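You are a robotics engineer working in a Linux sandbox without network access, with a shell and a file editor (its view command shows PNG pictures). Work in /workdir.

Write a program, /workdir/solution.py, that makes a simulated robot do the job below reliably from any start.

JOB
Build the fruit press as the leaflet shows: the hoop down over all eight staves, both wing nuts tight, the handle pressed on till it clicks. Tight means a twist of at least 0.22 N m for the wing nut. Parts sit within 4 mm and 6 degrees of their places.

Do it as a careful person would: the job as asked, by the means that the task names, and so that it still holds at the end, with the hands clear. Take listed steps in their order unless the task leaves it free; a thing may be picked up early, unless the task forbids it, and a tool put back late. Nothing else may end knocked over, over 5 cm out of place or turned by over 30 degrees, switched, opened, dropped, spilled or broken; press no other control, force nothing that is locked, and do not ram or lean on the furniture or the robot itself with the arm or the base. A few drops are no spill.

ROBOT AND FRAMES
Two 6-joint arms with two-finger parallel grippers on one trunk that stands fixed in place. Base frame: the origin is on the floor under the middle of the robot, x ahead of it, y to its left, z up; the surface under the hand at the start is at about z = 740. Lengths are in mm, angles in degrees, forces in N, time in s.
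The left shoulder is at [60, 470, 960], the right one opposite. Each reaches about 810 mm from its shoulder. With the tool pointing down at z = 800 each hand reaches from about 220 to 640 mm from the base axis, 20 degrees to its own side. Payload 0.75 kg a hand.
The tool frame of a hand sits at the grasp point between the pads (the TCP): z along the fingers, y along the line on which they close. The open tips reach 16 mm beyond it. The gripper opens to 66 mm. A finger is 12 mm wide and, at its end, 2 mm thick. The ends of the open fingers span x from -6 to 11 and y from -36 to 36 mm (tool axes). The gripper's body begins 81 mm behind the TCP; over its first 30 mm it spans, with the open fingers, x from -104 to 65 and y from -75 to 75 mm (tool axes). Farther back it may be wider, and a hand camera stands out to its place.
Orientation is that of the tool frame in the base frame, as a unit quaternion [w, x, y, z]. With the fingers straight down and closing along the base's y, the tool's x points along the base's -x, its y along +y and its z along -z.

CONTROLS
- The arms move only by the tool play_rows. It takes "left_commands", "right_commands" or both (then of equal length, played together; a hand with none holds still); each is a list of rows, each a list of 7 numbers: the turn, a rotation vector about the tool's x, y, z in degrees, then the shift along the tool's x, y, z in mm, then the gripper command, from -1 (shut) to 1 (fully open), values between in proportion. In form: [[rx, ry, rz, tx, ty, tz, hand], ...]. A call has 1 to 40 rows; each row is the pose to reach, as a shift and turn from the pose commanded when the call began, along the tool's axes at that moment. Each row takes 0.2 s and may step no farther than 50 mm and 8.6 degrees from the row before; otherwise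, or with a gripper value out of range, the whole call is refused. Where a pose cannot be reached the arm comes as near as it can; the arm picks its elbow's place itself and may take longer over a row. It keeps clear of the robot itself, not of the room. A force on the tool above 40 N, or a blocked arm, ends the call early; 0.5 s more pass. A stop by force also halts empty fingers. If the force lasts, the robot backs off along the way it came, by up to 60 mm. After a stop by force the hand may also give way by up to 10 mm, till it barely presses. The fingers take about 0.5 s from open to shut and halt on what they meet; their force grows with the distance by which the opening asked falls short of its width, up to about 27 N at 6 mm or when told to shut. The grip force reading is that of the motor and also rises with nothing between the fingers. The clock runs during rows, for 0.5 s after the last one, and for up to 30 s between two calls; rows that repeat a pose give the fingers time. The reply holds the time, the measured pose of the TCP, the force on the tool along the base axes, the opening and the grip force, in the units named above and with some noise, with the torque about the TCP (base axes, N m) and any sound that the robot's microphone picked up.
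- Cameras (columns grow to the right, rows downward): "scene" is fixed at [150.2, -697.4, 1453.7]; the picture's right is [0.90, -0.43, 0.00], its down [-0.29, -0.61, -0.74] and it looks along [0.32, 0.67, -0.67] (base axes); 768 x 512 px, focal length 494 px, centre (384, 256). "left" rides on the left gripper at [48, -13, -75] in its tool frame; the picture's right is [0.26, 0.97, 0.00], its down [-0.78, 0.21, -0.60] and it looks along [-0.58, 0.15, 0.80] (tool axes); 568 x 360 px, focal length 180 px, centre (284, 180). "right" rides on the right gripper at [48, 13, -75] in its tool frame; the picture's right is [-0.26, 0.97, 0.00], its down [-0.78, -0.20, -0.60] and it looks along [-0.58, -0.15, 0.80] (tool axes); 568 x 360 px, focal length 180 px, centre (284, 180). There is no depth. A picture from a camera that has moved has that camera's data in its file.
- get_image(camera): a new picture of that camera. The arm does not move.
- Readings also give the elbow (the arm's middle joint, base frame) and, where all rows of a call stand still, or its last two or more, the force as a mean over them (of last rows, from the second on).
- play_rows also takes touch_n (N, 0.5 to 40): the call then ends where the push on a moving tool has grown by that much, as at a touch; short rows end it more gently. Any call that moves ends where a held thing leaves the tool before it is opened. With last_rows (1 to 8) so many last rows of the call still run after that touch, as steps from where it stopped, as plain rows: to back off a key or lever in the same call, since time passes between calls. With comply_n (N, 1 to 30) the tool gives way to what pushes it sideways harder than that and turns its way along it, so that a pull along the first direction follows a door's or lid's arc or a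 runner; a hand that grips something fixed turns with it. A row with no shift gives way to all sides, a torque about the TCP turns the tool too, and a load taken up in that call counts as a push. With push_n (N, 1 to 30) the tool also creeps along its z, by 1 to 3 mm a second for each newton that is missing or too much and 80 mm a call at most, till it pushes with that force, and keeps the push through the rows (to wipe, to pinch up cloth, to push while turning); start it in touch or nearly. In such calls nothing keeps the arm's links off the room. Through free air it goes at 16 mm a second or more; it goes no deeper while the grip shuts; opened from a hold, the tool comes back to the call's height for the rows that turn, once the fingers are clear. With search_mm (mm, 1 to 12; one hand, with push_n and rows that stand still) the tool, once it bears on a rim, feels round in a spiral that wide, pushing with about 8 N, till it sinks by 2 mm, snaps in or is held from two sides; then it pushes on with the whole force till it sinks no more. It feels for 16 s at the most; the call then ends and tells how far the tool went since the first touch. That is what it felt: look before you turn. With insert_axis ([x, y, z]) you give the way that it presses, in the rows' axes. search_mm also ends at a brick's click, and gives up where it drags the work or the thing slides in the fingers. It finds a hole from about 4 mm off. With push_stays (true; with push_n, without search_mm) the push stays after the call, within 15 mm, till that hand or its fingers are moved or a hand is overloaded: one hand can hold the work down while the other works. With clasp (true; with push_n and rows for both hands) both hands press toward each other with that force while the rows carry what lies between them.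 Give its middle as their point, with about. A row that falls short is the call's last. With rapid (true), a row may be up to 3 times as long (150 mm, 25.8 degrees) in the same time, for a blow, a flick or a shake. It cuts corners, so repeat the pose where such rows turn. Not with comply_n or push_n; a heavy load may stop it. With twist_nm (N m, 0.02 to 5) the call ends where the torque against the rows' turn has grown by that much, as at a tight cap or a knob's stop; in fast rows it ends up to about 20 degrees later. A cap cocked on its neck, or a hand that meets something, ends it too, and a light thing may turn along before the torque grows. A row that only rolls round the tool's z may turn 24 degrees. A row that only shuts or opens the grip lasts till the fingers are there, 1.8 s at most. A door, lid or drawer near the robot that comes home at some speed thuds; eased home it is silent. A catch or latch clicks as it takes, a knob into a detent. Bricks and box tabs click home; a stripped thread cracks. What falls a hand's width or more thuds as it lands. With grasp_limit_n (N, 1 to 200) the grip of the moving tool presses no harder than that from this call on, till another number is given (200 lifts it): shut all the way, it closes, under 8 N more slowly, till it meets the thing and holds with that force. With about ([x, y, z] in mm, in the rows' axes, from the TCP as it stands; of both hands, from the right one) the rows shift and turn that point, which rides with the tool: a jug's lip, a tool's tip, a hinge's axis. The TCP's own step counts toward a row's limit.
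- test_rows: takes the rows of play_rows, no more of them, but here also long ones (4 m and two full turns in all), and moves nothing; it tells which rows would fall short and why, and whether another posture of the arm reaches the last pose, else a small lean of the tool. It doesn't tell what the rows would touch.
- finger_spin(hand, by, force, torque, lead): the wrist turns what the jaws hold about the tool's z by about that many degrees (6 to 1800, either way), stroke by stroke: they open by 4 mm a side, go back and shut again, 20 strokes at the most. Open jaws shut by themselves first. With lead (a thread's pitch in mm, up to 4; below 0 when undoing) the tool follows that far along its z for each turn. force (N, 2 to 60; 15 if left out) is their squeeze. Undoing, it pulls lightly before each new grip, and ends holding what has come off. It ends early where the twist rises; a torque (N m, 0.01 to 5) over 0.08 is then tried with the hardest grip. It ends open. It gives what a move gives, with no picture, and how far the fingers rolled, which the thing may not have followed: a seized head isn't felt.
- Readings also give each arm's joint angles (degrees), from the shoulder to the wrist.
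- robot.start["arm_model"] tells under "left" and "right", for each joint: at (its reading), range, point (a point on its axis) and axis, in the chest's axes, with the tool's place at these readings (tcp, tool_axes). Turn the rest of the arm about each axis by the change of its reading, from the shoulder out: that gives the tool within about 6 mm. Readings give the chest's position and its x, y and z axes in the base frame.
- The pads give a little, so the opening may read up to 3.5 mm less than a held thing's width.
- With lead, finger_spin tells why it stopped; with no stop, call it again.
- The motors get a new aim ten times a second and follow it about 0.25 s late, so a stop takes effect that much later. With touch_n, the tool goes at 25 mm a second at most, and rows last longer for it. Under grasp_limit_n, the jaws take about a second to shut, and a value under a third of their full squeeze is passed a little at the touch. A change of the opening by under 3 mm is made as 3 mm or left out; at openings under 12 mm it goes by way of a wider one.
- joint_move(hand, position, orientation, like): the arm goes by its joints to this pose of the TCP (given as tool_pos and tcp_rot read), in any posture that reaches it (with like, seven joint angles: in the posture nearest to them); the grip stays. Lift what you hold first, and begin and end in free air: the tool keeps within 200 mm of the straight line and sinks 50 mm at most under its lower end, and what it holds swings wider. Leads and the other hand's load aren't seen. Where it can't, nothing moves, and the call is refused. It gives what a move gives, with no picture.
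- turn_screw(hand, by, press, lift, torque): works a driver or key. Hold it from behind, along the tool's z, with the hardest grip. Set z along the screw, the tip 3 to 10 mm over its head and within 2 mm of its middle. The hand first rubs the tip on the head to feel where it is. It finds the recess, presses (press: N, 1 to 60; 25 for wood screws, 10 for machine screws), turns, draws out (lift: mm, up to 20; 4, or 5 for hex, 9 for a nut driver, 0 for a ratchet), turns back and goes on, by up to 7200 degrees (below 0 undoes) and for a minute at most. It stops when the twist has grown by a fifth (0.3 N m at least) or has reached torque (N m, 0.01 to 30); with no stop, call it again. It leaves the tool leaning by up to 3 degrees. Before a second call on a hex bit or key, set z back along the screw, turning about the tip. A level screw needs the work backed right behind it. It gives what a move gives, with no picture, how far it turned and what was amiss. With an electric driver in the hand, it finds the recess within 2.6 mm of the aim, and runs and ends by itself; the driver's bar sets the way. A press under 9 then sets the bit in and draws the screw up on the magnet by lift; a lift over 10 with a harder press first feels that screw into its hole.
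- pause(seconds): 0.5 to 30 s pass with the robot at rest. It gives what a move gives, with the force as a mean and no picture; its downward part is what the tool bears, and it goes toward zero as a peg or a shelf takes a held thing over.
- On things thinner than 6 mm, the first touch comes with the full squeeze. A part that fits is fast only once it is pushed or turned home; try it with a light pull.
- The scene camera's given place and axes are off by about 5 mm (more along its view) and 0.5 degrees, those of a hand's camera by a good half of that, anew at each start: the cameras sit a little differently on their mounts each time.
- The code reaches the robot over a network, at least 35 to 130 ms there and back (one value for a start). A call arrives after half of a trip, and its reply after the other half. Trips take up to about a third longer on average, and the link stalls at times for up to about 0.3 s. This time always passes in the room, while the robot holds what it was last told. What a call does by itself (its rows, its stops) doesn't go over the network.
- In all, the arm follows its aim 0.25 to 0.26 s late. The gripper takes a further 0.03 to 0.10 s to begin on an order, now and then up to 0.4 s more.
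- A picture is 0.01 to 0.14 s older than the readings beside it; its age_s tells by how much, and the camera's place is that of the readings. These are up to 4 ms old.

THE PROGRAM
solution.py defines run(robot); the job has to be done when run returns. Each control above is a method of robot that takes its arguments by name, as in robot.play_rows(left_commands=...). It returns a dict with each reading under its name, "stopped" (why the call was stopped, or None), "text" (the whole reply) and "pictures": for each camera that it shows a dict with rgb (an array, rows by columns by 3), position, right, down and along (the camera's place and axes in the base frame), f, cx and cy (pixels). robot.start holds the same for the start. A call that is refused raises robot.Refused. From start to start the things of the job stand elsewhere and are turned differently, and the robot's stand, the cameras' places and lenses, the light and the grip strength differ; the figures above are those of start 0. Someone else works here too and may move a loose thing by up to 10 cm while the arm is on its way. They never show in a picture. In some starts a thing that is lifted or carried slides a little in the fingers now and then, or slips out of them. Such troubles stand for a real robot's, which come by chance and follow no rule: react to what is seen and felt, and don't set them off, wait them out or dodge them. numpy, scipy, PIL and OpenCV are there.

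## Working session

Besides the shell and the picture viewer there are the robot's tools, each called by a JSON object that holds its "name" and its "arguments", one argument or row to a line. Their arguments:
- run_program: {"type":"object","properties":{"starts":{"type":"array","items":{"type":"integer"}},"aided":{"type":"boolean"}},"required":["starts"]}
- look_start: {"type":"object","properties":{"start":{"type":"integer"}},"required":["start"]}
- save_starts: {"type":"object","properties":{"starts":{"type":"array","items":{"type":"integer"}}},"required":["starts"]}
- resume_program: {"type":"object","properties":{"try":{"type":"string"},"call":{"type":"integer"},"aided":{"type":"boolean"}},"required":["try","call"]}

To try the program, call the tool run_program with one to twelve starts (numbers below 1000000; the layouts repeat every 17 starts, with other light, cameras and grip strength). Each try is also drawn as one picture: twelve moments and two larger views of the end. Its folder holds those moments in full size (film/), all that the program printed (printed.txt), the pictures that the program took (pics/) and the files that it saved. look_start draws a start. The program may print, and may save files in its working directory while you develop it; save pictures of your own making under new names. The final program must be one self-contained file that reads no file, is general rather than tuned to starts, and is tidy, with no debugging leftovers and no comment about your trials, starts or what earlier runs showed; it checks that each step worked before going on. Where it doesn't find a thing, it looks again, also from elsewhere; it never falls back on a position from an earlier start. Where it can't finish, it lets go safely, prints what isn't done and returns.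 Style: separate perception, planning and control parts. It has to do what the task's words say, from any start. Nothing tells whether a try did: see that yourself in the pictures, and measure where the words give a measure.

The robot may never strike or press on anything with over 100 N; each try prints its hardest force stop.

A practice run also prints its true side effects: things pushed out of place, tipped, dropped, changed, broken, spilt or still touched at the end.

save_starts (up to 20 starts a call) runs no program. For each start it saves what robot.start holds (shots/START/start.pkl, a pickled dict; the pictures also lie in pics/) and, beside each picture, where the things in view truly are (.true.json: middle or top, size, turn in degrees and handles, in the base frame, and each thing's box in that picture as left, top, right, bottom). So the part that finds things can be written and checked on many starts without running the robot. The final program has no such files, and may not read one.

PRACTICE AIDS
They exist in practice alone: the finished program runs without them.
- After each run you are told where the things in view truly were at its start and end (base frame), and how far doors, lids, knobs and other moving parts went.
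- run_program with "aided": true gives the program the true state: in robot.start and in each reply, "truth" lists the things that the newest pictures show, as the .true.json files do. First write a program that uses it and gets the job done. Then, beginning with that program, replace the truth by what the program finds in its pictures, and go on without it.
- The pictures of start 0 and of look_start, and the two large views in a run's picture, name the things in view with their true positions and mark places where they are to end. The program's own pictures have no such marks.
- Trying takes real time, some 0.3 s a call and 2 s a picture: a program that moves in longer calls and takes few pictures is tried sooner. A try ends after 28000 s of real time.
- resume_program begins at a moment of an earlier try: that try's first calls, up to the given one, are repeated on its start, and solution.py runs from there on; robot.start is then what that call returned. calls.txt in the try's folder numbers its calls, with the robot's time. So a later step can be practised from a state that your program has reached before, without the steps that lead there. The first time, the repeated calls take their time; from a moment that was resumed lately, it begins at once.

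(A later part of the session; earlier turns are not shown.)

```bash
cd /workdir; ls; wc -l src/*.py dev/*.py
```

```text
dev
pics
runs
shots
solution.py
src
start0
v
   162 src/a_geometry.py
   113 src/b_shapes.py
   195 src/c_parts.py
   241 src/d_view.py
    58 src/e_track.py
   128 src/e_where.py
   373 src/f_plan.py
   228 src/h_control.py
   301 src/i_hands.py
   149 src/j_job.py
    19 dev/a_band.py
     9 dev/a_bias.py
    30 dev/a_err.py
    25 dev/a_err2.py
    11 dev/a_s2.py
     7 dev/a_servo.py
    87 dev/base.py
    33 dev/c_finger.py
    41 dev/c_foot.py
    17 dev/c_foot2.py
    13 dev/c_foot3.py
    14 dev/c_grip.py
    23 dev/c_nut.py
    62 dev/c_rest.py
    72 dev/calib.py
    90 dev/devtools.py
    36 dev/dry.py
    39 dev/e1.py
    35 dev/e10.py
    12 dev/e11.py
    15 dev/e12.py
    38 dev/e2.py
    23 dev/e3.py
    37 dev/e4.py
    23 dev/e5.py
    19 dev/e6.py
    45 dev/e7.py
    71 dev/e8.py
    48 dev/e9.py
     2 dev/ed.py
    16 dev/lib.py
    18 dev/mont.py
    28 dev/plan_view.py
    14 dev/show.py
    28 dev/surv.py
     9 dev/t_draw.py
     9 dev/t_far.py
    20 dev/t_find.py
    15 dev/t_guess.py
     8 dev/t_h.py
     5 dev/t_lay.py
    17 dev/t_plan.py
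     8 dev/t_rim.py
     9 dev/world.py
    11 dev/zoom.py
  3159 total
```

```bash
cd /workdir; cat src/a_geometry.py src/b_shapes.py src/c_parts.py
```

```text
"""Builds the fruit press: strainer, eight staves, hoop, head, wing nuts, handle.

Lengths are in mm, angles in degrees, poses are 4 x 4 matrices.  The file has
five parts: geometry, perception, planning, control, and the job's steps.
"""
import functools
import itertools
import math
import re

import cv2
import numpy as np
from scipy.optimize import least_squares
from scipy.sparse.csgraph import dijkstra
from scipy.spatial.transform import Rotation

# =============================================================================
# Geometry: poses, the arms, and the shapes of the parts
# =============================================================================

HANDS = ("left", "right")
TABLE_Z = 740.0
UP = np.array([0.0, 0.0, 1.0])
inv = np.linalg.inv
norm = np.linalg.norm


def pose(rotation=np.eye(3), position=(0, 0, 0)):
    matrix = np.eye(4)
    matrix[:3, :3], matrix[:3, 3] = rotation, position
    return matrix


def shift(x=0.0, y=0.0, z=0.0):
    return pose(position=(x, y, z))


def turn(vector):
    return pose(Rotation.from_rotvec(np.array(vector, float), degrees=True).as_matrix())


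def rot_about(axis, angle):
    matrix, a, b = np.eye(4), (axis + 1) % 3, (axis + 2) % 3
    matrix[a, a] = matrix[b, b] = math.cos(math.radians(angle))
    matrix[b, a] = math.sin(math.radians(angle))
    matrix[a, b] = -matrix[b, a]
    return matrix


rot_x, rot_y, rot_z = (functools.partial(rot_about, axis) for axis in range(3))


def turns(count):
    return [rot_z(360 * k / count) for k in range(count)]


def turn_of(matrix):
    return Rotation.from_matrix(matrix[:3, :3]).as_rotvec(degrees=True)


def apply(matrix, points):
    return np.asarray(points, float) @ matrix[:3, :3].T + matrix[:3, 3]


def unit(vector):
    return vector / np.maximum(norm(vector, axis=-1, keepdims=True), 1e-9)


def heading(vector):
    return math.degrees(math.atan2(vector[1], vector[0]))


def wrap(angle, period=360.0):
    return (angle + period / 2) % period - period / 2


def angle_between(a, b):
    return np.degrees(np.arccos(np.clip(unit(a) @ unit(b), -1, 1)))


def swing(source, target):
    """The least turn that takes one direction to another."""
    return turn(unit(np.cross(source, target)) * angle_between(source, target))


def on_table(x, y, yaw=0.0):
    return shift(x, y, TABLE_Z) @ rot_z(yaw)


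def twist(matrix):
    """A small pose change as six numbers: shift, then turn."""
    return np.r_[matrix[:3, 3], turn_of(matrix)]


def untwist(vector):
    return pose(turn(vector[3:])[:3, :3], vector[:3])


def between(first, second, share):
    return first @ untwist(share * twist(inv(first) @ second))


SHOULDER = {"left": np.array([60.0, 470.0, 960.0]), "right": np.array([60.0, -470.0, 960.0])}
SENSE = {"left": -1, "right": 1}
UPPER_ARM, FOREARM, WRIST, CRANK = 305.85, 300.0, 199.8, 11.227
JOINT_RANGE = np.array([[-60, 100], [-70, 70], [20, 158], [-120, 120], [13, 123], [-170, 170.0]])
FULL_REACH = 598.0
POINTING_DOWN = pose(np.diag([-1.0, 1.0, -1.0]))


def other(hand):
    return HANDS[hand == "left"]


def elbow_of(hand, joints):
    return shift(*SHOULDER[hand]) @ rot_z(SENSE[hand] * joints[0]) @ rot_y(joints[1] + CRANK) @ shift(z=UPPER_ARM)


def forward(hand, joints):
    sense = SENSE[hand]
    wrist = elbow_of(hand, joints) @ rot_y(joints[2] - CRANK) @ shift(z=FOREARM) @ rot_z(sense * joints[3])
    return wrist @ rot_y(joints[4]) @ rot_z(sense * joints[5]) @ shift(z=WRIST)


def jacobian(hand, joints, point):
    """The shift of a point of the tool (m) and the turn (rad) for each radian of each joint, in the base frame."""
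    tool = forward(hand, joints)
    moved = [forward(hand, joints + step) for step in 0.01 * np.eye(6)]
    return np.array([[*(apply(new, point) - apply(tool, point)) / 1000, *np.radians(turn_of(new @ inv(tool)))]
                     for new in moved]).T / np.radians(0.01)


def stretch(hand, tool):
    """The distance from the shoulder to the wrist."""
    return norm(tool[:3, 3] - WRIST * tool[:3, 2] - SHOULDER[hand])


def inverse(hand, tool):
    """The joint angles for a tool pose with the elbow up; beyond reach, those of the straight arm."""
    sense = SENSE[hand]
    wrist = tool[:3, 3] - WRIST * tool[:3, 2] - SHOULDER[hand]
    bend = np.arccos(np.clip((wrist @ wrist - UPPER_ARM ** 2 - FOREARM ** 2) / (2 * UPPER_ARM * FOREARM), -1, 1))
    lean = np.degrees(np.arctan2(norm(wrist[:2]), wrist[2])
                      - np.arctan2(FOREARM * np.sin(bend), UPPER_ARM + FOREARM * np.cos(bend)))
    local = (rot_z(heading(wrist)) @ rot_y(lean + np.degrees(bend))).T @ tool
    return np.array([sense * heading(wrist), lean - CRANK, np.degrees(bend) + CRANK, sense * heading(local[:2, 2]),
                     np.degrees(np.arccos(np.clip(local[2, 2], -1, 1))), sense * heading(local[2, :2] * (-1, 1))])


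def allowed(joints):
    return bool((joints > JOINT_RANGE[:, 0]).all() and (joints < JOINT_RANGE[:, 1]).all())


def reachable(hand, tool):
    return stretch(hand, tool) <= FULL_REACH and allowed(inverse(hand, tool))


def outward(hand, point, lean=0.0, roll=0.0):
    """The tool at a point, pointing down but leaning away from its shoulder, then rolled."""
    away = heading(np.asarray(point, float) - SHOULDER[hand])
    return shift(*point) @ rot_z(away) @ rot_y(-lean) @ POINTING_DOWN @ rot_z(roll)


def loft(*rings):
    """A closed body through polygons that run counter-clockwise, seen from the last."""
    count = len(rings[0])
    faces = [list(range(count))[::-1], [count * (len(rings) - 1) + i for i in range(count)]]
    for level in range(len(rings) - 1):
        faces += band(level * count, (level + 1) * count, count)
    return np.vstack(rings).astype(float), faces


def band(first, second, count):
    return [[first + i, first + (i + 1) % count, second + (i + 1) % count, second + i] for i in range(count)]


def circle(radius, z, count, phase=0.0):
    angles = np.radians(phase + 360.0 * np.arange(count) / count)
    return np.c_[radius * np.cos(angles), radius * np.sin(angles), np.full(count, z)]


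def lathe(profile, count=24, phase=0.0):
    """A turned body; the profile lists (radius, z) from its underside round to its top."""
    return loft(*[circle(radius, z, count, phase) for radius, z in profile])


def ring(profile, count=48):
    vertices = np.vstack([circle(radius, z, count) for radius, z in profile])
    levels = len(profile)
    return vertices, [f for k in range(levels) for f in band(k * count, (k + 1) % levels * count, count)]


def prism(outline, low, high):
    return loft([(x, y, low) for x, y in outline], [(x, y, high) for x, y in outline])


def box(x0, x1, y0, y1, z0, z1):
    return prism([(x0, y0), (x1, y0), (x1, y1), (x0, y1)], z0, z1)


def placed(matrix, body):
    return apply(matrix, body[0]), body[1]


class Shape:
    """A part's surface as coloured bodies, with points strung along its edges."""

    def __init__(self, bodies, spacing=2.5):
        self.vertices = np.vstack([body[0] for _, body in bodies])
        self.colours = sorted({colour for colour, _ in bodies})
        self.hulls, triangles, sides, start = [], [], {}, 0
        for colour, (vertices, faces) in bodies:
            self.hulls.append(slice(start, start + len(vertices)))
            for face in faces:
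                corners = vertices[face]
                normal = unit(np.cross(corners, np.roll(corners, -1, 0)).sum(0))
                face = [start + i for i in face]
                tint = self.colours.index(colour)
                triangles += [(face[0], face[k], face[k + 1], tint) for k in range(1, len(face) - 1)]
                for a, b in zip(face, face[1:] + face[:1]):
                    sides.setdefault((min(a, b), max(a, b), tint), []).append(normal)
            start += len(vertices)
        self.triangles, self.triangle_tint = np.array(triangles)[:, :3], np.array(triangles)[:, 3]
        ends = np.array(list(sides))
        normals = np.array([pair[:2] for pair in sides.values()])
        spans = self.vertices[ends[:, 1]] - self.vertices[ends[:, 0]]
        counts = np.round(norm(spans, axis=1) / spacing + 0.2).astype(int)
        edge = np.repeat(np.arange(len(ends)), counts)
        self.share = np.concatenate([(np.arange(n) + 0.5) / max(n, 1) for n in counts])
        self.ends = ends[edge, :2]
        self.points = self.vertices[ends[edge, 0]] + spans[edge] * self.share[:, None]
        self.steps = spans[edge] / counts[edge, None]
        self.normals, self.tint = normals[edge], ends[edge, 2]
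        self.sharp = (self.normals[:, 0] * self.normals[:, 1]).sum(1) < np.cos(np.radians(35))
        self.centre = (self.vertices.min(0) + self.vertices.max(0)) / 2
        self.radius = norm(self.vertices - self.centre, axis=1).max()


    def cloud(self):
        """Points all over the surface, about 4 mm apart."""
        corners = self.vertices[self.triangles]
        areas = norm(np.cross(corners[:, 1] - corners[:, 0], corners[:, 2] - corners[:, 0]), axis=1) / 2
        corners = np.repeat(corners, np.round(areas / 8).astype(int), axis=0)
        shares = np.random.default_rng(0).dirichlet((1, 1, 1), len(corners))
        points = np.vstack([self.vertices, self.points, np.einsum("nk,nkj->nj", shares, corners)])
        return points[np.unique(np.floor(points / 4), axis=0, return_index=True)[1]]

    def boxes(self):
        return [box(*np.c_[self.vertices[hull].min(0), self.vertices[hull].max(0)].ravel()) for hull in self.hulls]


class Solid:
    """Six-sided convex blocks, each with a margin round it, for measuring clearances."""

    def __init__(self, blocks):
        self.corners = np.vstack([vertices for (vertices, _), _ in blocks])
        self.margins = np.repeat([margin for _, margin in blocks], 8)
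        planes = []
        for (vertices, faces), margin in blocks:
            for face in faces:
                normal = unit(np.cross(vertices[face], np.roll(vertices[face], -1, 0)).sum(0))
                planes.append([*normal, -(vertices @ normal).max() - margin])
        self.planes = np.array(planes, np.float32)

    def clearance(self, place, cloud, limit):
        corners = apply(place, self.corners)
        result = min(limit, (corners[:, 2] - self.margins).min() - TABLE_Z + 4)
        border = limit + self.margins.max()
        near = cloud[((cloud > corners.min(0) - border) & (cloud < corners.max(0) + border)).all(1)]
        if len(near):
            heights = self.planes[:, :3] @ apply(inv(place), near).T.astype(np.float32) + self.planes[:, 3:]
            result = min(result, heights.reshape(-1, 6, len(near)).max(1).min())
        return float(result)

def finger_shape(side):
    tip = [(-1.9, 0, 16.2), (8.1, 0, 16.7), (8.1, 1.6, 16.7), (-1.9, 1.6, 16.2)]
    root = [(-26.6, 6.8, -55), (22.3, 7.3, -55), (22.3, 34.2, -55), (-25, 24, -55)]
    bodies = [loft(root, tip), box(-17.8, 21.5, 7.1, 27, -85, -55),
              placed(shift(17.8, 0, -49) @ rot_x(-90), lathe([(9.4, 7.7), (9.4, 26.5)], 16))]
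    if side < 0:
        bodies = [(vertices * (1, -1, 1), [face[::-1] for face in faces]) for vertices, faces in bodies]
    return bodies


FINGERS = {side: Shape([("black", body) for body in finger_shape(side)]) for side in (1, -1)}


def fingers_at(tool, gap):
    return [(FINGERS[side], tool @ shift(y=side * gap / 2)) for side in (1, -1)]


def jaws_shape(gap):
    return Shape([("black", placed(shift(y=side * gap / 2), body))
                  for side in (1, -1) for body in finger_shape(side)], 1.5)


def gripper_blocks(hand, gap):
    camera_y = 13 * SENSE[hand]
    housing = [box(-27, 32, -72, 72, -101, -76), box(38, 65, camera_y - 13, camera_y + 13, -92, -68),
               box(-104, -20, -22, 22, -137, -97), box(-27, 27, -27, 27, -170, -101), box(-33, 33, -35, 35, -230, -170)]
    blocks = [(block, 5.0) for block in housing]
    for side in (1, -1):
        knuckle = box(8, 27, *sorted((7 * side, 27 * side)), -59, -40)
        for block in (*finger_shape(side)[:2], knuckle):
            blocks.append((placed(shift(y=side * gap / 2), block), 0.0))
    return blocks


@functools.lru_cache(maxsize=None)
def gripper_solid(hand, gap):
    return Solid(gripper_blocks(hand, gap))


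FOREARM_SOLID = Solid([(box(-28, 28, -30, 30, 0, FOREARM), 5.0)])
FINGERTIP = np.array([3.0, 0.0, 16.0])

POST_X, POST_TOP, SHOULDER_Z, RIM_RADIUS, RIM_TOP = 100.8, 211.0, 185.8, 82.4, 61.6
FLOOR_Z, WALL_TOP, POCKET_RADIUS, HOOP_Z = 49.8, 65.8, 55.2, 134.8


def foot_shape():
    """The foot; its spout is drawn on both sides, so that it does not matter which way round it stands."""
    def octagon(profile):
        return placed(rot_z(22.5), ring([(r / np.cos(np.pi / 8), z) for r, z in profile], 8))

    def wedge(inner, outer, half, z):
        return [(inner, -0.3, z), (outer, -half, z), (outer, half, z), (inner, 0.3, z)]

    def pad(inner, outer, half, z):
        return [(inner, -half, z), (outer, -half, z), (outer, half, z), (inner, half, z)]

    def spout(y, half, low, high):
        return [(-half, y, low), (half, y, low), (half, y, high), (-half, y, high)]

    red = [lathe([(75.9, 36.1), (85.4, 49.2), (85.4, RIM_TOP), (79.3, RIM_TOP), (79.3, FLOOR_Z)], 48),
           octagon([(49.9, FLOOR_Z), (49.9, 62.4), (48.2, WALL_TOP), (46.3, WALL_TOP), (46.3, FLOOR_Z)]),
           octagon([(64.6, FLOOR_Z), (64.6, WALL_TOP), (62.8, WALL_TOP), (60.5, 62.1), (60.5, FLOOR_Z)])]
    red += [placed(same, loft(spout(-81.4, 16, 42, 59.4), spout(-112.6, 7.1, 42.5, 47))) for same in turns(2)]
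    red += [placed(rot_z(22.5 + 45 * k), loft(wedge(48.3, 63.1, 6.7, 61.8), wedge(51.4, 63.6, 5.4, WALL_TOP)))
            for k in range(8)]
    red += [placed(rot_z(45 + 90 * k), loft(pad(89.4, 107.2, 9.3, 3), pad(54.5, 75.8, 12.2, 38))) for k in range(4)]
    red += [placed(rot_z(a), box(82.4, 114, -12.9, 12.9, 41.5, 59.1)) for a in (0, 180)]
    pads = [placed(rot_z(45 + 90 * k) @ shift(98.5), lathe([(14.1, 0), (14.1, 3)], 16)) for k in range(4)]
    post = lathe([(7, 59.1), (7, SHOULDER_Z), (4, SHOULDER_Z), (4, POST_TOP - 1), (3, POST_TOP)], 16)
    return Shape([("red", body) for body in red] + [("black", body) for body in pads]
                 + [("steel", placed(shift(x), post)) for x in (POST_X, -POST_X)])


def rack_shape():
    walls = [box(x - 21.9, x + 21.9, y + side * 10 - 3.3, y + side * 10 + 3.3, 11.5, 26)
             for x, y in RACK_SLOTS for side in (1, -1)]
    return Shape([("wood", body) for body in [box(-64.7, 64.7, -94.7, 94.7, 0, 11.5), *walls]])


def head_shape():
    spindle = lathe([(7.3, 10.2), (7.3, PEG_ROOT), (4.9, PEG_ROOT), (4.9, 117.3), (3.4, PEG_TOP)], 16)
    holes = [("hole", placed(shift(x), lathe([(4.6, BAR_TOP - 0.1), (4.6, BAR_TOP + 0.1)], 12)))
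             for x in (POST_X, -POST_X)]
    return Shape([("wood", lathe([(46, 0), (46, 10.2)], 40)), ("red", box(-116, 116, -13.8, 13.8, BAR_LOW, BAR_TOP)),
                  ("red", lathe([(13.8, 48.5), (13.8, 75.1)])), ("steel", spindle), *holes])


def nut_shape():
    wing = prism([(9.0, 0.1), (14.1, 3.8), (21.7, 12.7), (20.6, 22.7), (13.6, 22.6), (5.4, 12.4)], -1.9, 1.9)
    return Shape([("brass", ring([(4.4, 0), (9.4, 0), (9.4, 12.6), (4.4, 12.6)], 16))]
                 + [("brass", placed(rot_z(a) @ rot_x(90), wing)) for a in (0, 180)], 1.5)


def handle_shape():
    def section(scale, y):
        corners = [(-5, -6), (5, -6), (7, -4), (7, 4), (5, 6), (-5, 6), (-7, 4), (-7, -4)]
        return [(x * scale, y, 10 + z * scale) for x, z in corners]

    bar = loft(section(0.75, 55), section(1, 53), section(1, -53), section(0.75, -55))
    return Shape([("black", lathe([(12.9, 0), (12.9, 19.5), (6.5, 23)], 20)), ("black", bar)], 2.0)


RACK_SLOTS = [(x, y) for x in (-35, 35) for y in (-75, -25, 25, 75)]
BAR_LOW, BAR_TOP, PEG_ROOT, PEG_TOP = 49.7, 62.5, 105.3, 121.0
FOOT, RACK, HEAD, NUT, HANDLE = foot_shape(), rack_shape(), head_shape(), nut_shape(), handle_shape()
STAVE = Shape([("wood", box(-17, 17, -5, 5, 0, 100))], 2.0)
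HOOP = Shape([("black", ring([(66, 0), (69.5, 0), (69.5, 18), (51.3, 18), (51.3, 15)]))])
DISC = Shape([("steel", lathe([(44.5, 0), (44.5, 2)], 40)), ("steel", lathe([(7, 2), (7, 25), (6, 26)], 16))])

UPRIGHT, NUT_LYING = np.eye(4), shift(0, 11, 9.2) @ rot_x(90)


class Grasp:
    """A way to hold a part: the tool's pose in the part's frame.

    A lean above 0 puts the camera underneath.  Fingers that approach askew turn the part as they shut.
    """

    def __init__(self, name, frame, width, depth, lean, skew, cost):
        self.name, self.width, self.lean, self.cost, self.skew = name, width, lean, cost, skew
        self.tool, self.approach = (frame @ rot_z(angle) @ POINTING_DOWN @ rot_y(-lean) @ shift(z=depth)
                                    @ shift(*-FINGERTIP) for angle in (0, skew))


def pinch(name, centre, yaw, width, depth, leans, cost=0.0, best=5.0, skew=0.0, frame=UPRIGHT):
    """The grasps that close on the same spots; the tips reach so deep past the centre."""
    return [Grasp(name, frame @ shift(*centre) @ rot_z(yaw), width, depth, lean, skew,
                  cost + (0 if best is None else ((lean - best) / 25) ** 2)) for lean in leans]


class Kind:
    """A kind of part: shape, colour, the turns that leave it the same, how it can be held and how it can rest.

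    Its outline from above fixes its turn only if no look-alike lies farther off than the angle of confusion.
    """

    def __init__(self, name, shape, colour, symmetry, grasps=(), lying=(), confusion=120.0):
        self.name, self.shape, self.colour, self.symmetry, self.grasps = name, shape, colour, symmetry, grasps
        self.rests, self.confusion = [UPRIGHT, *lying], confusion


FAR_LEANS = (-45, -35, -20, 0, 20, 30, 35, 40, 45, 50, 55)
KINDS = {kind.name: kind for kind in [
    Kind("foot", FOOT, "red", turns(2), confusion=20.0),
    Kind("rack", RACK, "wood", turns(2)),
    Kind("disc", DISC, "speckled", turns(24), pinch("knob", (0, 0, 17), 0, 14, 9, range(-10, 51, 10))),
    Kind("stave", STAVE, "wood", turns(2),
         pinch("faces", (0, 0, 91), 0, 10, 10, range(-15, 41, 5))
         + pinch("edges", (0, 0, 91), 90, 34, 10, range(-15, 41, 5))),
    Kind("hoop", HOOP, "black", turns(24),
         [grasp for yaw in (90, -90) for grasp in pinch("wall", (60.4, 0, 12), yaw, 18, 6, range(-10, 41, 10))]),
    Kind("head", HEAD, "red", turns(2),
         [grasp for yaw in range(0, 180, 15) for grasp in pinch("boss", (0, 0, 70), yaw, 27.6, 5, range(-10, 41, 10))]),
    Kind("nut", NUT, "brass", turns(2),
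         [grasp for lean in range(-140, 141, 5) for grasp in pinch(
             "tips", (0, 0, 15), 90, 41, 5 + 2.2 * max(0, 1 - abs(abs(lean) - 90) / 25), [lean], best=None)]
         + [grasp for x, y, yaw, width in ((0, 2.5, 0, 17), (-4, -1.7, 45, 37), (4, -1.7, -45, 37)) for flip in (0, 180)
            for grasp in pinch("sides", (x, y, 9.2), yaw + flip, width, 5, FAR_LEANS[3:], 8, None, frame=inv(NUT_LYING))],
         [NUT_LYING]),
    Kind("handle", HANDLE, "black", turns(2), pinch("hub", (0, 0, 13), 90, 26, 7, range(-10, 51, 10))
         + [grasp for yaw in (68, 112) for grasp in pinch("hub", (0, 0, 15), yaw, 26, 5, range(-30, 51, 10), 2)]
         + [grasp for y in (-40, 40) for skew in (0, 25, -25, 45, -45)
            for grasp in pinch("bar", (0, y, 12), 90, 14, 5, FAR_LEANS, 8 + abs(skew) / 10, skew=skew)]),
]}


class Thing:
    """A part as last seen.

    rest is its pose over the spot of the table that it stands on, and doubt how far off it may be.
    seat is the thing that it sits on, and entry how far it has to rise to come free of that.
    """

    def __init__(self, kind, place, rest=UPRIGHT, doubt=8.0):
        self.kind, self.name, self.shape, self.colour = kind, kind.name, kind.shape, kind.colour
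        self.place, self.rest, self.doubt = place, rest, doubt
        self.seat, self.entry, self.lost, self.fast = None, 0.0, False, False

    @property
    def centre(self):
        return apply(self.place, self.shape.centre)

    def put(self, place, seat, entry):
        """Notes that it was left in this pose."""
        self.place, self.seat, self.entry, self.doubt = place, seat, entry, 1.5
        place = seat.levelled() @ inv(seat.place) @ place if seat else place
        self.rest = shift(*-place[:2, 3], -TABLE_Z) @ place

    def levelled(self):
        """The nearest pose in which it rests as it should."""
        turned = self.place @ inv(self.rest)
        level = on_table(0, 0, heading((turned[0, 0] + turned[1, 1], turned[1, 0] - turned[0, 1]))) @ self.rest
        return shift(*(self.centre - apply(level, self.shape.centre))[:2]) @ level
```

```bash
cd /workdir; cat src/d_view.py src/e_track.py src/e_where.py
```

```text
# =============================================================================
# Perception: pictures, and the fitting of shapes to them
# =============================================================================

def ramp(value, low, high):
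    return np.clip((value - low) / (high - low), 0, 1)


def camera_of(picture):
    axes = np.c_[picture["right"], picture["down"], picture["along"]]
    return pose(Rotation.from_matrix(axes).as_matrix(), picture["position"])


def sample(image, pixels):
    pixels = pixels.astype(np.float32)
    return cv2.remap(image, pixels[..., 0], pixels[..., 1], cv2.INTER_LINEAR, borderMode=cv2.BORDER_REPLICATE)


class View:
    """One picture with its camera, its gradients and a map of each colour."""

    def __init__(self, picture, camera=None, tool=None, gap=None):
        self.camera = camera_of(picture) if camera is None else camera
        self.tool, self.gap = tool, gap
        self.f = picture["f"]
        self.middle = np.array([picture["cx"], picture["cy"]]) - 0.5
        self.rgb = np.asarray(picture["rgb"], np.float32)
        self.size = self.rgb.shape[:2]
        smooth = cv2.GaussianBlur(self.rgb, (0, 0), 0.6)
        level = 45 + 0.5 * cv2.GaussianBlur(self.rgb.max(2), (0, 0), 2.0)[..., None]
        self.slopes = [cv2.Scharr(smooth, -1, dx, 1 - dx, scale=1 / 32) / level for dx in (1, 0)]
        self.hidden = np.zeros(self.size, np.uint8)
        if tool is not None:
            self.hide(fingers_at(tool, gap), 3)
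        self.cues = self._colour_maps(smooth)

    def _colour_maps(self, smooth):
        rows, columns = np.mgrid[0:self.size[0]:4, 0:self.size[1]:4]
        spots = self.on_plane(np.stack([columns, rows], -1), TABLE_Z)
        colours = smooth[rows, columns]
        plain = (self.hidden[rows, columns] == 0) & (np.ptp(colours, axis=-1) < 0.4 * colours.max(-1))
        table = plain & (np.abs(spots[..., 0] - 460) < 200) & (np.abs(spots[..., 1]) < 560)
        chosen = colours[table if table.sum() > 200 else self.hidden[rows, columns] == 0]
        chosen = chosen[chosen.sum(1) >= np.percentile(chosen.sum(1), 35)]
        self.balanced = smooth / np.maximum(np.median(chosen, axis=0), 1)
        r, g, b = cv2.split(self.balanced.astype(np.float32))
        redness, yellowness = (r - g) / (r + g + 0.08), (g - b) / (g + b + 0.08)
        pits = 1 - g / (cv2.morphologyEx(g, cv2.MORPH_CLOSE, np.ones((7, 7), np.uint8)) + 1e-3)
        yellow = ramp(yellowness, 0.09, 0.16) * ramp(redness, 0.30, 0.22) * ramp(r, 0.15, 0.25)
        return {"red": ramp(redness, 0.16, 0.28),
                "wood": yellow * ramp(redness, 0.01, 0.05),
                "brass": yellow * ramp(yellowness, 0.16, 0.30),
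                "black": ramp(np.maximum(r, g), 0.62, 0.38) * ramp(redness, 0.3, 0.2),
                "speckled": ramp(cv2.blur(np.minimum(pits, 0.12), (5, 5)), 0.01, 0.06)}

    def project(self, points):
        local = apply(inv(self.camera), points)
        return self.middle + self.f * local[..., :2] / np.maximum(local[..., 2:], 1.0)

    def rays(self, pixels):
        local = (np.asarray(pixels, float) - self.middle) / self.f
        return np.concatenate([local, np.ones_like(local[..., :1])], -1) @ self.camera[:3, :3].T

    def on_plane(self, pixels, z):
        rays = self.rays(pixels)
        return self.camera[:3, 3] + rays * (z - self.camera[2, 3]) / np.minimum(rays[..., 2:], -1e-3)

    def shows(self, pixels, margin=2):
        x, y = np.round(pixels).astype(int).T
        inside = (x >= margin) & (y >= margin) & (x < self.size[1] - margin) & (y < self.size[0] - margin)
        inside[inside] = self.hidden[y[inside], x[inside]] == 0
        return inside

    def mask(self, shape, place, colour=None):
        """The pixels that a shape, or its bodies of one colour, would cover."""
        local = apply(inv(self.camera) @ place, shape.vertices)
        pixels = np.clip(self.project(apply(place, shape.vertices)), -2e4, 2e4)
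        corners = local[shape.triangles]
        facing = (np.cross(corners[:, 1] - corners[:, 0], corners[:, 2] - corners[:, 0]) * corners[:, 0]).sum(1) < 0
        facing &= corners[..., 2].min(1) > 2
        if colour in shape.colours:
            facing &= shape.triangle_tint == shape.colours.index(colour)
        image = np.zeros(self.size, np.uint8)
        for triangle in np.round(pixels[shape.triangles[facing]] * 16).astype(np.int32):
            cv2.fillConvexPoly(image, triangle, 1, shift=4)
        return image

    def covered(self, things, margin):
        masks = [self.mask(shape, place) for shape, place in things] + [np.zeros(self.size, np.uint8)]
        return cv2.dilate(np.bitwise_or.reduce(masks), np.ones((2 * margin + 1,) * 2, np.uint8))

    def hide(self, things, margin):
        """Leaves what lies behind these things out of all later fits."""
        self.hidden |= self.covered(things, margin)


def blocked(points, corners):
    """Which points lie behind any of the triangles; all in the camera's frame."""
    normals = np.cross(corners[:, 1] - corners[:, 0], corners[:, 2] - corners[:, 0])
    offsets = (normals * corners[:, 0]).sum(1)
    corners, normals, offsets = corners[offsets < 0], normals[offsets < 0], offsets[offsets < 0]
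    rays = unit(points).astype(np.float32)
    within = np.ones((len(points), len(corners)), bool)
    for k in range(3):
        within &= rays @ np.cross(corners[:, k], corners[:, (k + 1) % 3]).astype(np.float32).T < 0
    ray, face = np.nonzero(within)
    reach = offsets[face] / np.minimum((rays[ray] * normals[face]).sum(1), -1e-9)
    result = np.zeros(len(points), bool)
    result[ray[reach < norm(points[ray], axis=1) - 0.8]] = True
    return result


class Outline:
    """The edge points of a shape that a view should show, and the edges found near them."""

    def __init__(self, view, shape, place, reach, others=()):
        self.view = view
        local = inv(view.camera) @ place
        points = apply(local, shape.points)
        facing = np.einsum("nkj,nj->nk", shape.normals @ local[:3, :3].T, unit(points))
        limb = (facing[:, 0] < 0) != (facing[:, 1] < 0)
        pixels = view.project(apply(place, shape.points))
        index = np.flatnonzero((limb | shape.sharp & (facing.min(1) < 0)) & (points[:, 2] > 15) & view.shows(pixels))
        corners = np.vstack([apply(inv(view.camera) @ at, body.vertices)[body.triangles]
                             for body, at in [(shape, place), *others]])
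        self.index = index = index[~blocked(points[index], corners)]
        self.points, self.pixels = shape.points[index], pixels[index]
        self.count = len(index)
        if not self.count:
            return
        steps = view.project(apply(place, self.points + 0.1 * shape.steps[index])) - self.pixels
        self.weight = np.minimum(norm(steps, axis=1) * 10 / 3.0, 1.0)
        self.across = unit(steps[:, ::-1] * (1, -1))
        offsets = np.arange(-reach - 2, reach + 3)
        line = self.pixels[:, None] + offsets[:, None] * self.across[:, None]
        self._find_edges(line, offsets)
        self._weigh_by_colour(line, shape, place, others)

    def _find_edges(self, line, offsets):
        slope_x, slope_y = (sample(slope, line) for slope in self.view.slopes)
        nx, ny = self.across[:, 0, None, None], self.across[:, 1, None, None]
        strength = norm(slope_x * nx + slope_y * ny, axis=2)
        straight = strength - 0.7 * norm(slope_y * nx - slope_x * ny, axis=2)
        before, here, after = strength[:, 1:-3], strength[:, 2:-2], strength[:, 3:-1]
        peak = (here > before) & (here >= after) & (sample(self.view.hidden, line[:, 2:-2]) == 0)
        self.offsets = offsets[2:-2] + 0.5 * (after - before) / np.maximum(2 * here - before - after, 1e-6) * peak
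        self.merit = peak * (0.7 * ramp(straight[:, 2:-2], 0.012, 0.05) + 0.3 * ramp(straight[:, 2:-2], 0.05, 0.2))

    def _weigh_by_colour(self, line, shape, place, others):
        """An edge counts for less where the colours beside it are not the expected ones."""
        self.border = np.zeros(self.count, bool)
        for tint, colour in enumerate(shape.colours):
            mine = shape.tint[self.index] == tint
            if colour not in self.view.cues or not mine.any():
                continue
            mask = self.view.mask(shape, place, colour)
            for body, at in others:
                if colour in body.colours:
                    mask |= self.view.mask(body, at, colour)
            cue = sample(self.view.cues[colour], line[mine])
            sides = [sample(mask, (self.pixels[mine] + s * self.across[mine])[:, None]) for s in (-2.0, 2.0)]
            for covered, seen in zip(sides, (cue[:, :-4], cue[:, 4:])):
                self.merit[mine] *= np.where(covered > 0, 0.15 + 0.85 * seen, 1 - 0.7 * seen)
            self.border[mine] = (sides[0] != sides[1])[:, 0]

    def moved(self, place):
        return ((self.view.project(apply(place, self.points)) - self.pixels) * self.across).sum(1)

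    def match(self, place, blur):
        """Each point's distance to the edges near it, and how much that counts."""
        gaps = self.offsets - self.moved(place)[:, None]
        shares = self.merit * np.exp(-0.5 * (gaps / blur) ** 2)
        total = shares.sum(1)
        return (shares * gaps).sum(1) / (total + 1e-9), total / (total + 0.15) * self.weight

    def jacobian(self, place):
        local = inv(self.view.camera) @ place
        points = apply(local, self.points)
        depth = np.maximum(points[:, 2:], 1.0)
        pull = np.c_[self.across, -(self.across * points[:, :2]).sum(1, keepdims=True) / depth] * self.view.f / depth
        pull = pull @ local[:3, :3]
        return np.c_[pull, np.radians(np.cross(self.points, pull))]


def spread(place, shifts, turns, frame=None):
    """The covariance of a pose's twist, from errors along and about the axes of a frame."""
    frame = pose(position=place[:3, 3]) if frame is None else frame
    local = inv(place) @ frame
    lever = np.radians(np.cross(local[:3, :3].T, -local[:3, 3]).T)
    mapping = np.block([[local[:3, :3], lever], [np.zeros((3, 3)), local[:3, :3]]])
    mapping = mapping * np.r_[np.broadcast_to(shifts, 3), np.broadcast_to(turns, 3)]
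    return mapping @ mapping.T + 1e-6 * np.eye(6)


class Fit:
    """A shape's pose as fitted to the edges in one or more views, held by a prior."""

    def __init__(self, views, shape, prior, covariance, others=(), start=None, blurs=(3.0, 1.6, 0.8)):
        self.place = prior if start is None else start
        self.support, self.seen, self.covariance = 0.0, 0.0, covariance
        stiffness = inv(covariance)
        for blur in blurs:
            outlines = [Outline(view, shape, self.place, int(2.5 * blur) + 1, others) for view in views]
            self.outlines = outlines = [outline for outline in outlines if outline.count > 3]
            if not outlines:
                return
            for share in (1.0, 1.0, 0.9, 0.8, 0.7, 0.7):
                normal, pull = stiffness.copy(), -stiffness @ twist(inv(prior) @ self.place)
                for outline in outlines:
                    gaps, weights = outline.match(self.place, blur * share)
                    weights = weights / max(blur, 1.0) ** 2 * np.where(outline.border, 1.0, min(1.0, 1 / blur))
                    jacobian = outline.jacobian(self.place)
                    normal += jacobian.T @ (jacobian * weights[:, None])
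                    pull += jacobian.T @ (gaps * weights)
                self.place = self.place @ untwist(np.linalg.solve(normal, pull))
        self.covariance = inv(normal)
        self.seen = sum(outline.weight.sum() for outline in outlines)
        self.support = sum(outline.match(self.place, 0.7)[1].sum() for outline in outlines) / self.seen


def slide_match(view, shape, place, reach, colour):
    """Slides a shape's patch of one colour over the picture; gives the best pose and its score."""
    mask = view.mask(shape, place, colour)
    if mask.sum() < 12:
        return place, -1.0
    width = int(np.clip(0.2 * np.sqrt(mask.sum()), 2, 7))
    template = mask * 2.0 - cv2.dilate(mask, np.ones((2 * width + 1,) * 2, np.uint8))
    x, y, w, h = cv2.boundingRect((template != 0).astype(np.uint8))
    evidence = np.pad((2 * view.cues[colour] - 1) * (view.hidden == 0), reach).astype(np.float32)
    patch = template[y:y + h, x:x + w].astype(np.float32)
    scores = cv2.matchTemplate(evidence[y:y + h + 2 * reach, x:x + w + 2 * reach], patch, cv2.TM_CCORR)
    steps = np.arange(-reach, reach + 1) / reach
    scores = scores / np.abs(patch).sum() - 0.03 * (steps[:, None] ** 2 + steps ** 2)
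    row, column = np.unravel_index(scores.argmax(), scores.shape)
    pixel = np.array([columns.mean(), rows.mean()])
    old, new = unit(view.rays(np.array([pixel, pixel + (column - reach, row - reach)])))
    distance = norm(apply(place, shape.centre) - view.camera[:3, 3])
    return shift(*(new - old) * distance) @ place, scores.max()



def nearby(thing, things, reach=260.0):
    return [(item.shape, item.place) for item in things if item is not thing and norm(item.centre - thing.centre) < reach]


def best_fit(view, shape, prior, covariance, others, starts, blurs, enough):
    """Fits from one start after another, till a fit is good enough."""
    best = None
    for start in starts:
        fit = Fit([view], shape, prior, covariance, others, start, blurs)
        if best is None or fit.support > best.support:
            best = fit
        if best.support > enough:
            break
    return best


def scattered(place, covariance, count):
    steps = np.random.default_rng(0).multivariate_normal(np.zeros(6), covariance, count)
    return [place] + [place @ untwist(step) for step in steps]


def track(view, thing, others, shifts=1.5, turns=0.4):
    """Fits a thing near where it is taken to be; the hand's own pose may be off by so much."""
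    prior = thing.levelled()
    centre = shift(*thing.centre)
    covariance = (spread(prior, shifts, turns, view.tool)
                  + spread(prior, (thing.doubt, thing.doubt, 0), (0, 0, 60 * thing.doubt / thing.shape.radius), centre))
    distance = norm(thing.centre - view.camera[:3, 3])
    reach = view.f * norm([thing.doubt / distance, shifts / distance, math.radians(turns)])
    starts = scattered(thing.place, covariance, 4)
    if reach > 4 and thing.colour in view.cues:
        starts.insert(0, slide_match(view, thing.shape, thing.place, int(3 * reach), thing.colour)[0])
    blurs = [blur for blur in (7.0, 4.5) if blur < 1.3 * reach] + [2.8, 1.6, 0.9]
    return best_fit(view, thing.shape, prior, covariance, others, starts, blurs, 0.62)


def track_held(view, thing, grasp, held):
    """Fits a thing in the fingers.  held is its pose in the tool's frame, as last seen."""
    prior = view.tool @ inv(grasp.tool)
    covariance = spread(prior, (3.0, 0.6, 3.0), (1.5, 4.0, 2.5), view.tool @ shift(3, 0, 8))
    starts = [view.tool @ held] + scattered(prior, covariance, 5)
    return best_fit(view, thing.shape, prior, covariance, (), starts, (4.5, 2.8, 1.6, 0.9), 0.62)


def track_spun(view, nut):
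    """Fits a nut on its post, whichever way it has been turned."""
    covariance = spread(nut.place, (3, 3, 2), (1, 1, 200), shift(*nut.centre))
    starts = [nut.place @ rot_z(angle) for angle in (0, 30, -30, 60, -60, 90)]
    return best_fit(view, NUT, nut.place, covariance, (), starts, (7.0, 4.5, 2.8, 1.6, 0.9), 0.7)


def sits_alike(thing, place):
    """Whether a seen pose is the thing's noted one, within what a picture can tell."""
    askew = 0 if len(thing.kind.symmetry) > 4 or thing.name == "nut" else norm(turn_of(inv(thing.place) @ place))
    return (norm(apply(place, thing.shape.centre) - thing.centre) < 5
            and max(angle_between(place[:3, 2], thing.place[:3, 2]), askew) < 6)


MAP_STEP = 2.0
MAP = np.stack(np.meshgrid(np.arange(140, 940, MAP_STEP), np.arange(-760, 760, MAP_STEP), indexing="ij"), -1)


def overview(views, colour, height, known):
    """How much the views agree on a colour at each spot of a level slice; known things are left out."""
    spots = np.concatenate([MAP, np.full((*MAP.shape[:2], 1), TABLE_Z + height)], -1).astype(np.float32)
    total, weights = 0.0, 0.0
    for view in views:
        local = apply(inv(view.camera), spots)
        pixels = view.middle + view.f * local[..., :2] / np.maximum(local[..., 2:], 1.0)
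        open_part = np.pad(1 - (view.hidden | view.covered(known, 3))[1:-1, 1:-1], 1)
        weight = sample(open_part, pixels) * (local[..., 2] > 20) * (view.f ** 2 / (local ** 2).sum(-1)) ** 1.5
        total, weights = total + weight * (2 * sample(view.cues[colour], pixels) - 1), weights + weight
    return (total / (weights + 0.004)).astype(np.float32)


def table_front(views):
    """How far ahead of the robot the table begins."""
    beyond = np.maximum.reduce([overview(views, colour, 0, ()) for colour in ("red", "wood", "black")])
    profile = np.median(beyond[:100, np.abs(MAP[0, :, 1]) < 350], axis=1)
    return MAP[np.argmax(profile[:-6] - profile[6:]) + 3, 0, 0]


def outline_from_above(kind, place):
    """A template of a part's patch of colour as seen from above, with a border, and the patch's height."""
    shape, half = kind.shape, int(kind.shape.radius / MAP_STEP) + 8
    mine = shape.triangles[[kind.colour not in shape.colours or shape.colours[tint] == kind.colour
                            for tint in shape.triangle_tint]]
    corners = apply(place, shape.vertices)[mine] - (*apply(place, shape.centre)[:2], 0)
    mask = np.zeros((2 * half + 1,) * 2, np.uint8)
    for triangle in np.round((corners[..., 1::-1] / MAP_STEP + half) * 16).astype(np.int32):
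        cv2.fillConvexPoly(mask, triangle, 1, shift=4)
    border = cv2.dilate(mask, np.ones((13, 13), np.uint8)) - cv2.dilate(mask, np.ones((3, 3), np.uint8))
    areas = np.abs(np.cross(corners[:, 1] - corners[:, 0], corners[:, 2] - corners[:, 0])[:, 2])
    return (mask / mask.sum() - border / border.sum()).astype(np.float32) / 2, np.average(corners[..., 2].mean(1), weights=areas)


def guesses(kind, rest, views, known, count):
    """The likeliest spots for a part that rests so, each with a score and its likeliest poses."""
    yaws = np.arange(0, 360 / (len(kind.symmetry) if rest[2, 2] > 0.99 else 1), 15 if kind.shape.radius < 40 else 7.5)
    templates = [outline_from_above(kind, rot_z(yaw) @ rest) for yaw in yaws]
    evidence = overview(views, kind.colour, templates[0][1], known)
    scores = np.array([cv2.filter2D(evidence, -1, template) for template, _ in templates])
    best = scores.max(0)
    for _ in range(count):
        cell = np.unravel_index(best.argmax(), best.shape)
        spot, by_yaw = MAP[cell], scores[(slice(None), *cell)]
        places = [on_table(*spot, yaw) @ shift(*-apply(rest, kind.shape.centre)[:2]) @ rest
                  for yaw in yaws[np.argsort(-by_yaw)]]
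        yield float(best[cell]), places
        best[norm(MAP - spot, axis=-1) < kind.shape.radius] = -1
        if best.max() < by_yaw.max() - 0.2:
            return


def clearest(views, thing, things, count):
    """The views that show most of a thing."""
    def pixels(view):
        distance = norm(thing.centre - view.camera[:3, 3])
        before = [(item.shape, item.place) for item in things
                  if item is not thing and norm(item.centre - view.camera[:3, 3]) < distance]
        mask = view.mask(thing.shape, thing.place)
        return np.count_nonzero(mask > (view.hidden | view.covered(before, 0))) if mask.any() else 0

    areas = np.array([pixels(view) for view in views])
    return [views[k] for k in np.argsort(-areas)[:count] if areas[k] > max(40, 0.25 * areas.max())]


def confirm(thing, views, things, **doubts):
    """Fits a guessed thing to the views that show it best, and tells how well its edges agree with them."""
    fits = [track(view, thing, nearby(thing, things), **doubts) for view in clearest(views, thing, things, 3)]
    if not any(fit.seen for fit in fits):
        return 0.0
    thing.place = max(fits, key=lambda fit: fit.support ** 3 * fit.seen).place
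    thing.place = thing.levelled()
    return np.average([fit.support for fit in fits], weights=[fit.seen for fit in fits])


def candidates(kind, views, things, **doubts):
    """Where a part of this kind may be, apart from the known things, each with its merit."""
    known = [(thing.shape, thing.place) for thing in things]
    for rest in kind.rests:
        for score, places in guesses(kind, rest, views, known, 3):
            tried = []
            for place in places:
                if score > 0.25 and all(norm(turn_of(inv(place) @ earlier)) > kind.confusion for earlier in tried):
                    tried += [place @ same for same in kind.symmetry]
                    thing = Thing(kind, place, rest, 4.0)
                    yield score, confirm(thing, views, things, **doubts), thing


def find(kind, views, things, **doubts):
    """The likeliest part of this kind that is not among the known things; None if the views show none."""
    found = [(score + support, thing) for score, support, thing in candidates(kind, views, things, **doubts)
             if support > 0.4 and score + support > 0.95]
    return max(found, key=lambda pair: pair[0])[1] if found else None


def fit_errors(views, sightings, foot):
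    """The errors of both arms' readings and the foot's pose, from the foot's poses in the tools' frames."""
    doubts = np.tile([0.7, 0.7, 0.7, 2.5, 2.0, 2.5, 4, 4, 4, 1.5, 1.5, 1.5], 2)

    def residuals(x):
        errors = dict(zip(HANDS, x[:24].reshape(2, 12)))
        misses = [twist(inv(true_tool(view.hand, view.joints, errors[view.hand])) @ on_table(*x[24:]) @ inv(seen))
                  for view, seen in zip(views, sightings)]
        return np.r_[(np.array(misses) / (1, 1, 1, 0.2, 0.2, 0.2)).ravel(), x[:24] / doubts]

    x = least_squares(residuals, np.r_[np.zeros(24), planar(foot)], loss="soft_l1", f_scale=2.0).x
    return dict(zip(HANDS, x[:24].reshape(2, 12))), on_table(*x[24:])


def calibrate(views, foot):
    """Finds the errors of the arms' readings from their views of the foot, and corrects the views; or gives None."""
    for doubt, shifts, turns in ((6.0, 5.0, 3.0), (2.0, 2.5, 1.0), (1.0, 1.5, 0.5)):
        foot.doubt = doubt
        fits = {view: track(view, foot, (), shifts, turns) for view in views}
        good = [view for view in views if fits[view].support > 0.5 and fits[view].seen > 150]
        if not good:
            return None
        errors, foot.place = fit_errors(good, [inv(view.tool) @ fits[view].place for view in good], foot.place)
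        for view in views:
            tool = true_tool(view.hand, view.joints, errors[view.hand])
            view.camera, view.tool = tool @ inv(view.tool) @ view.camera, tool
    return errors if all(sum(view.hand == hand for view in good) >= 3 for hand in HANDS) else None
```

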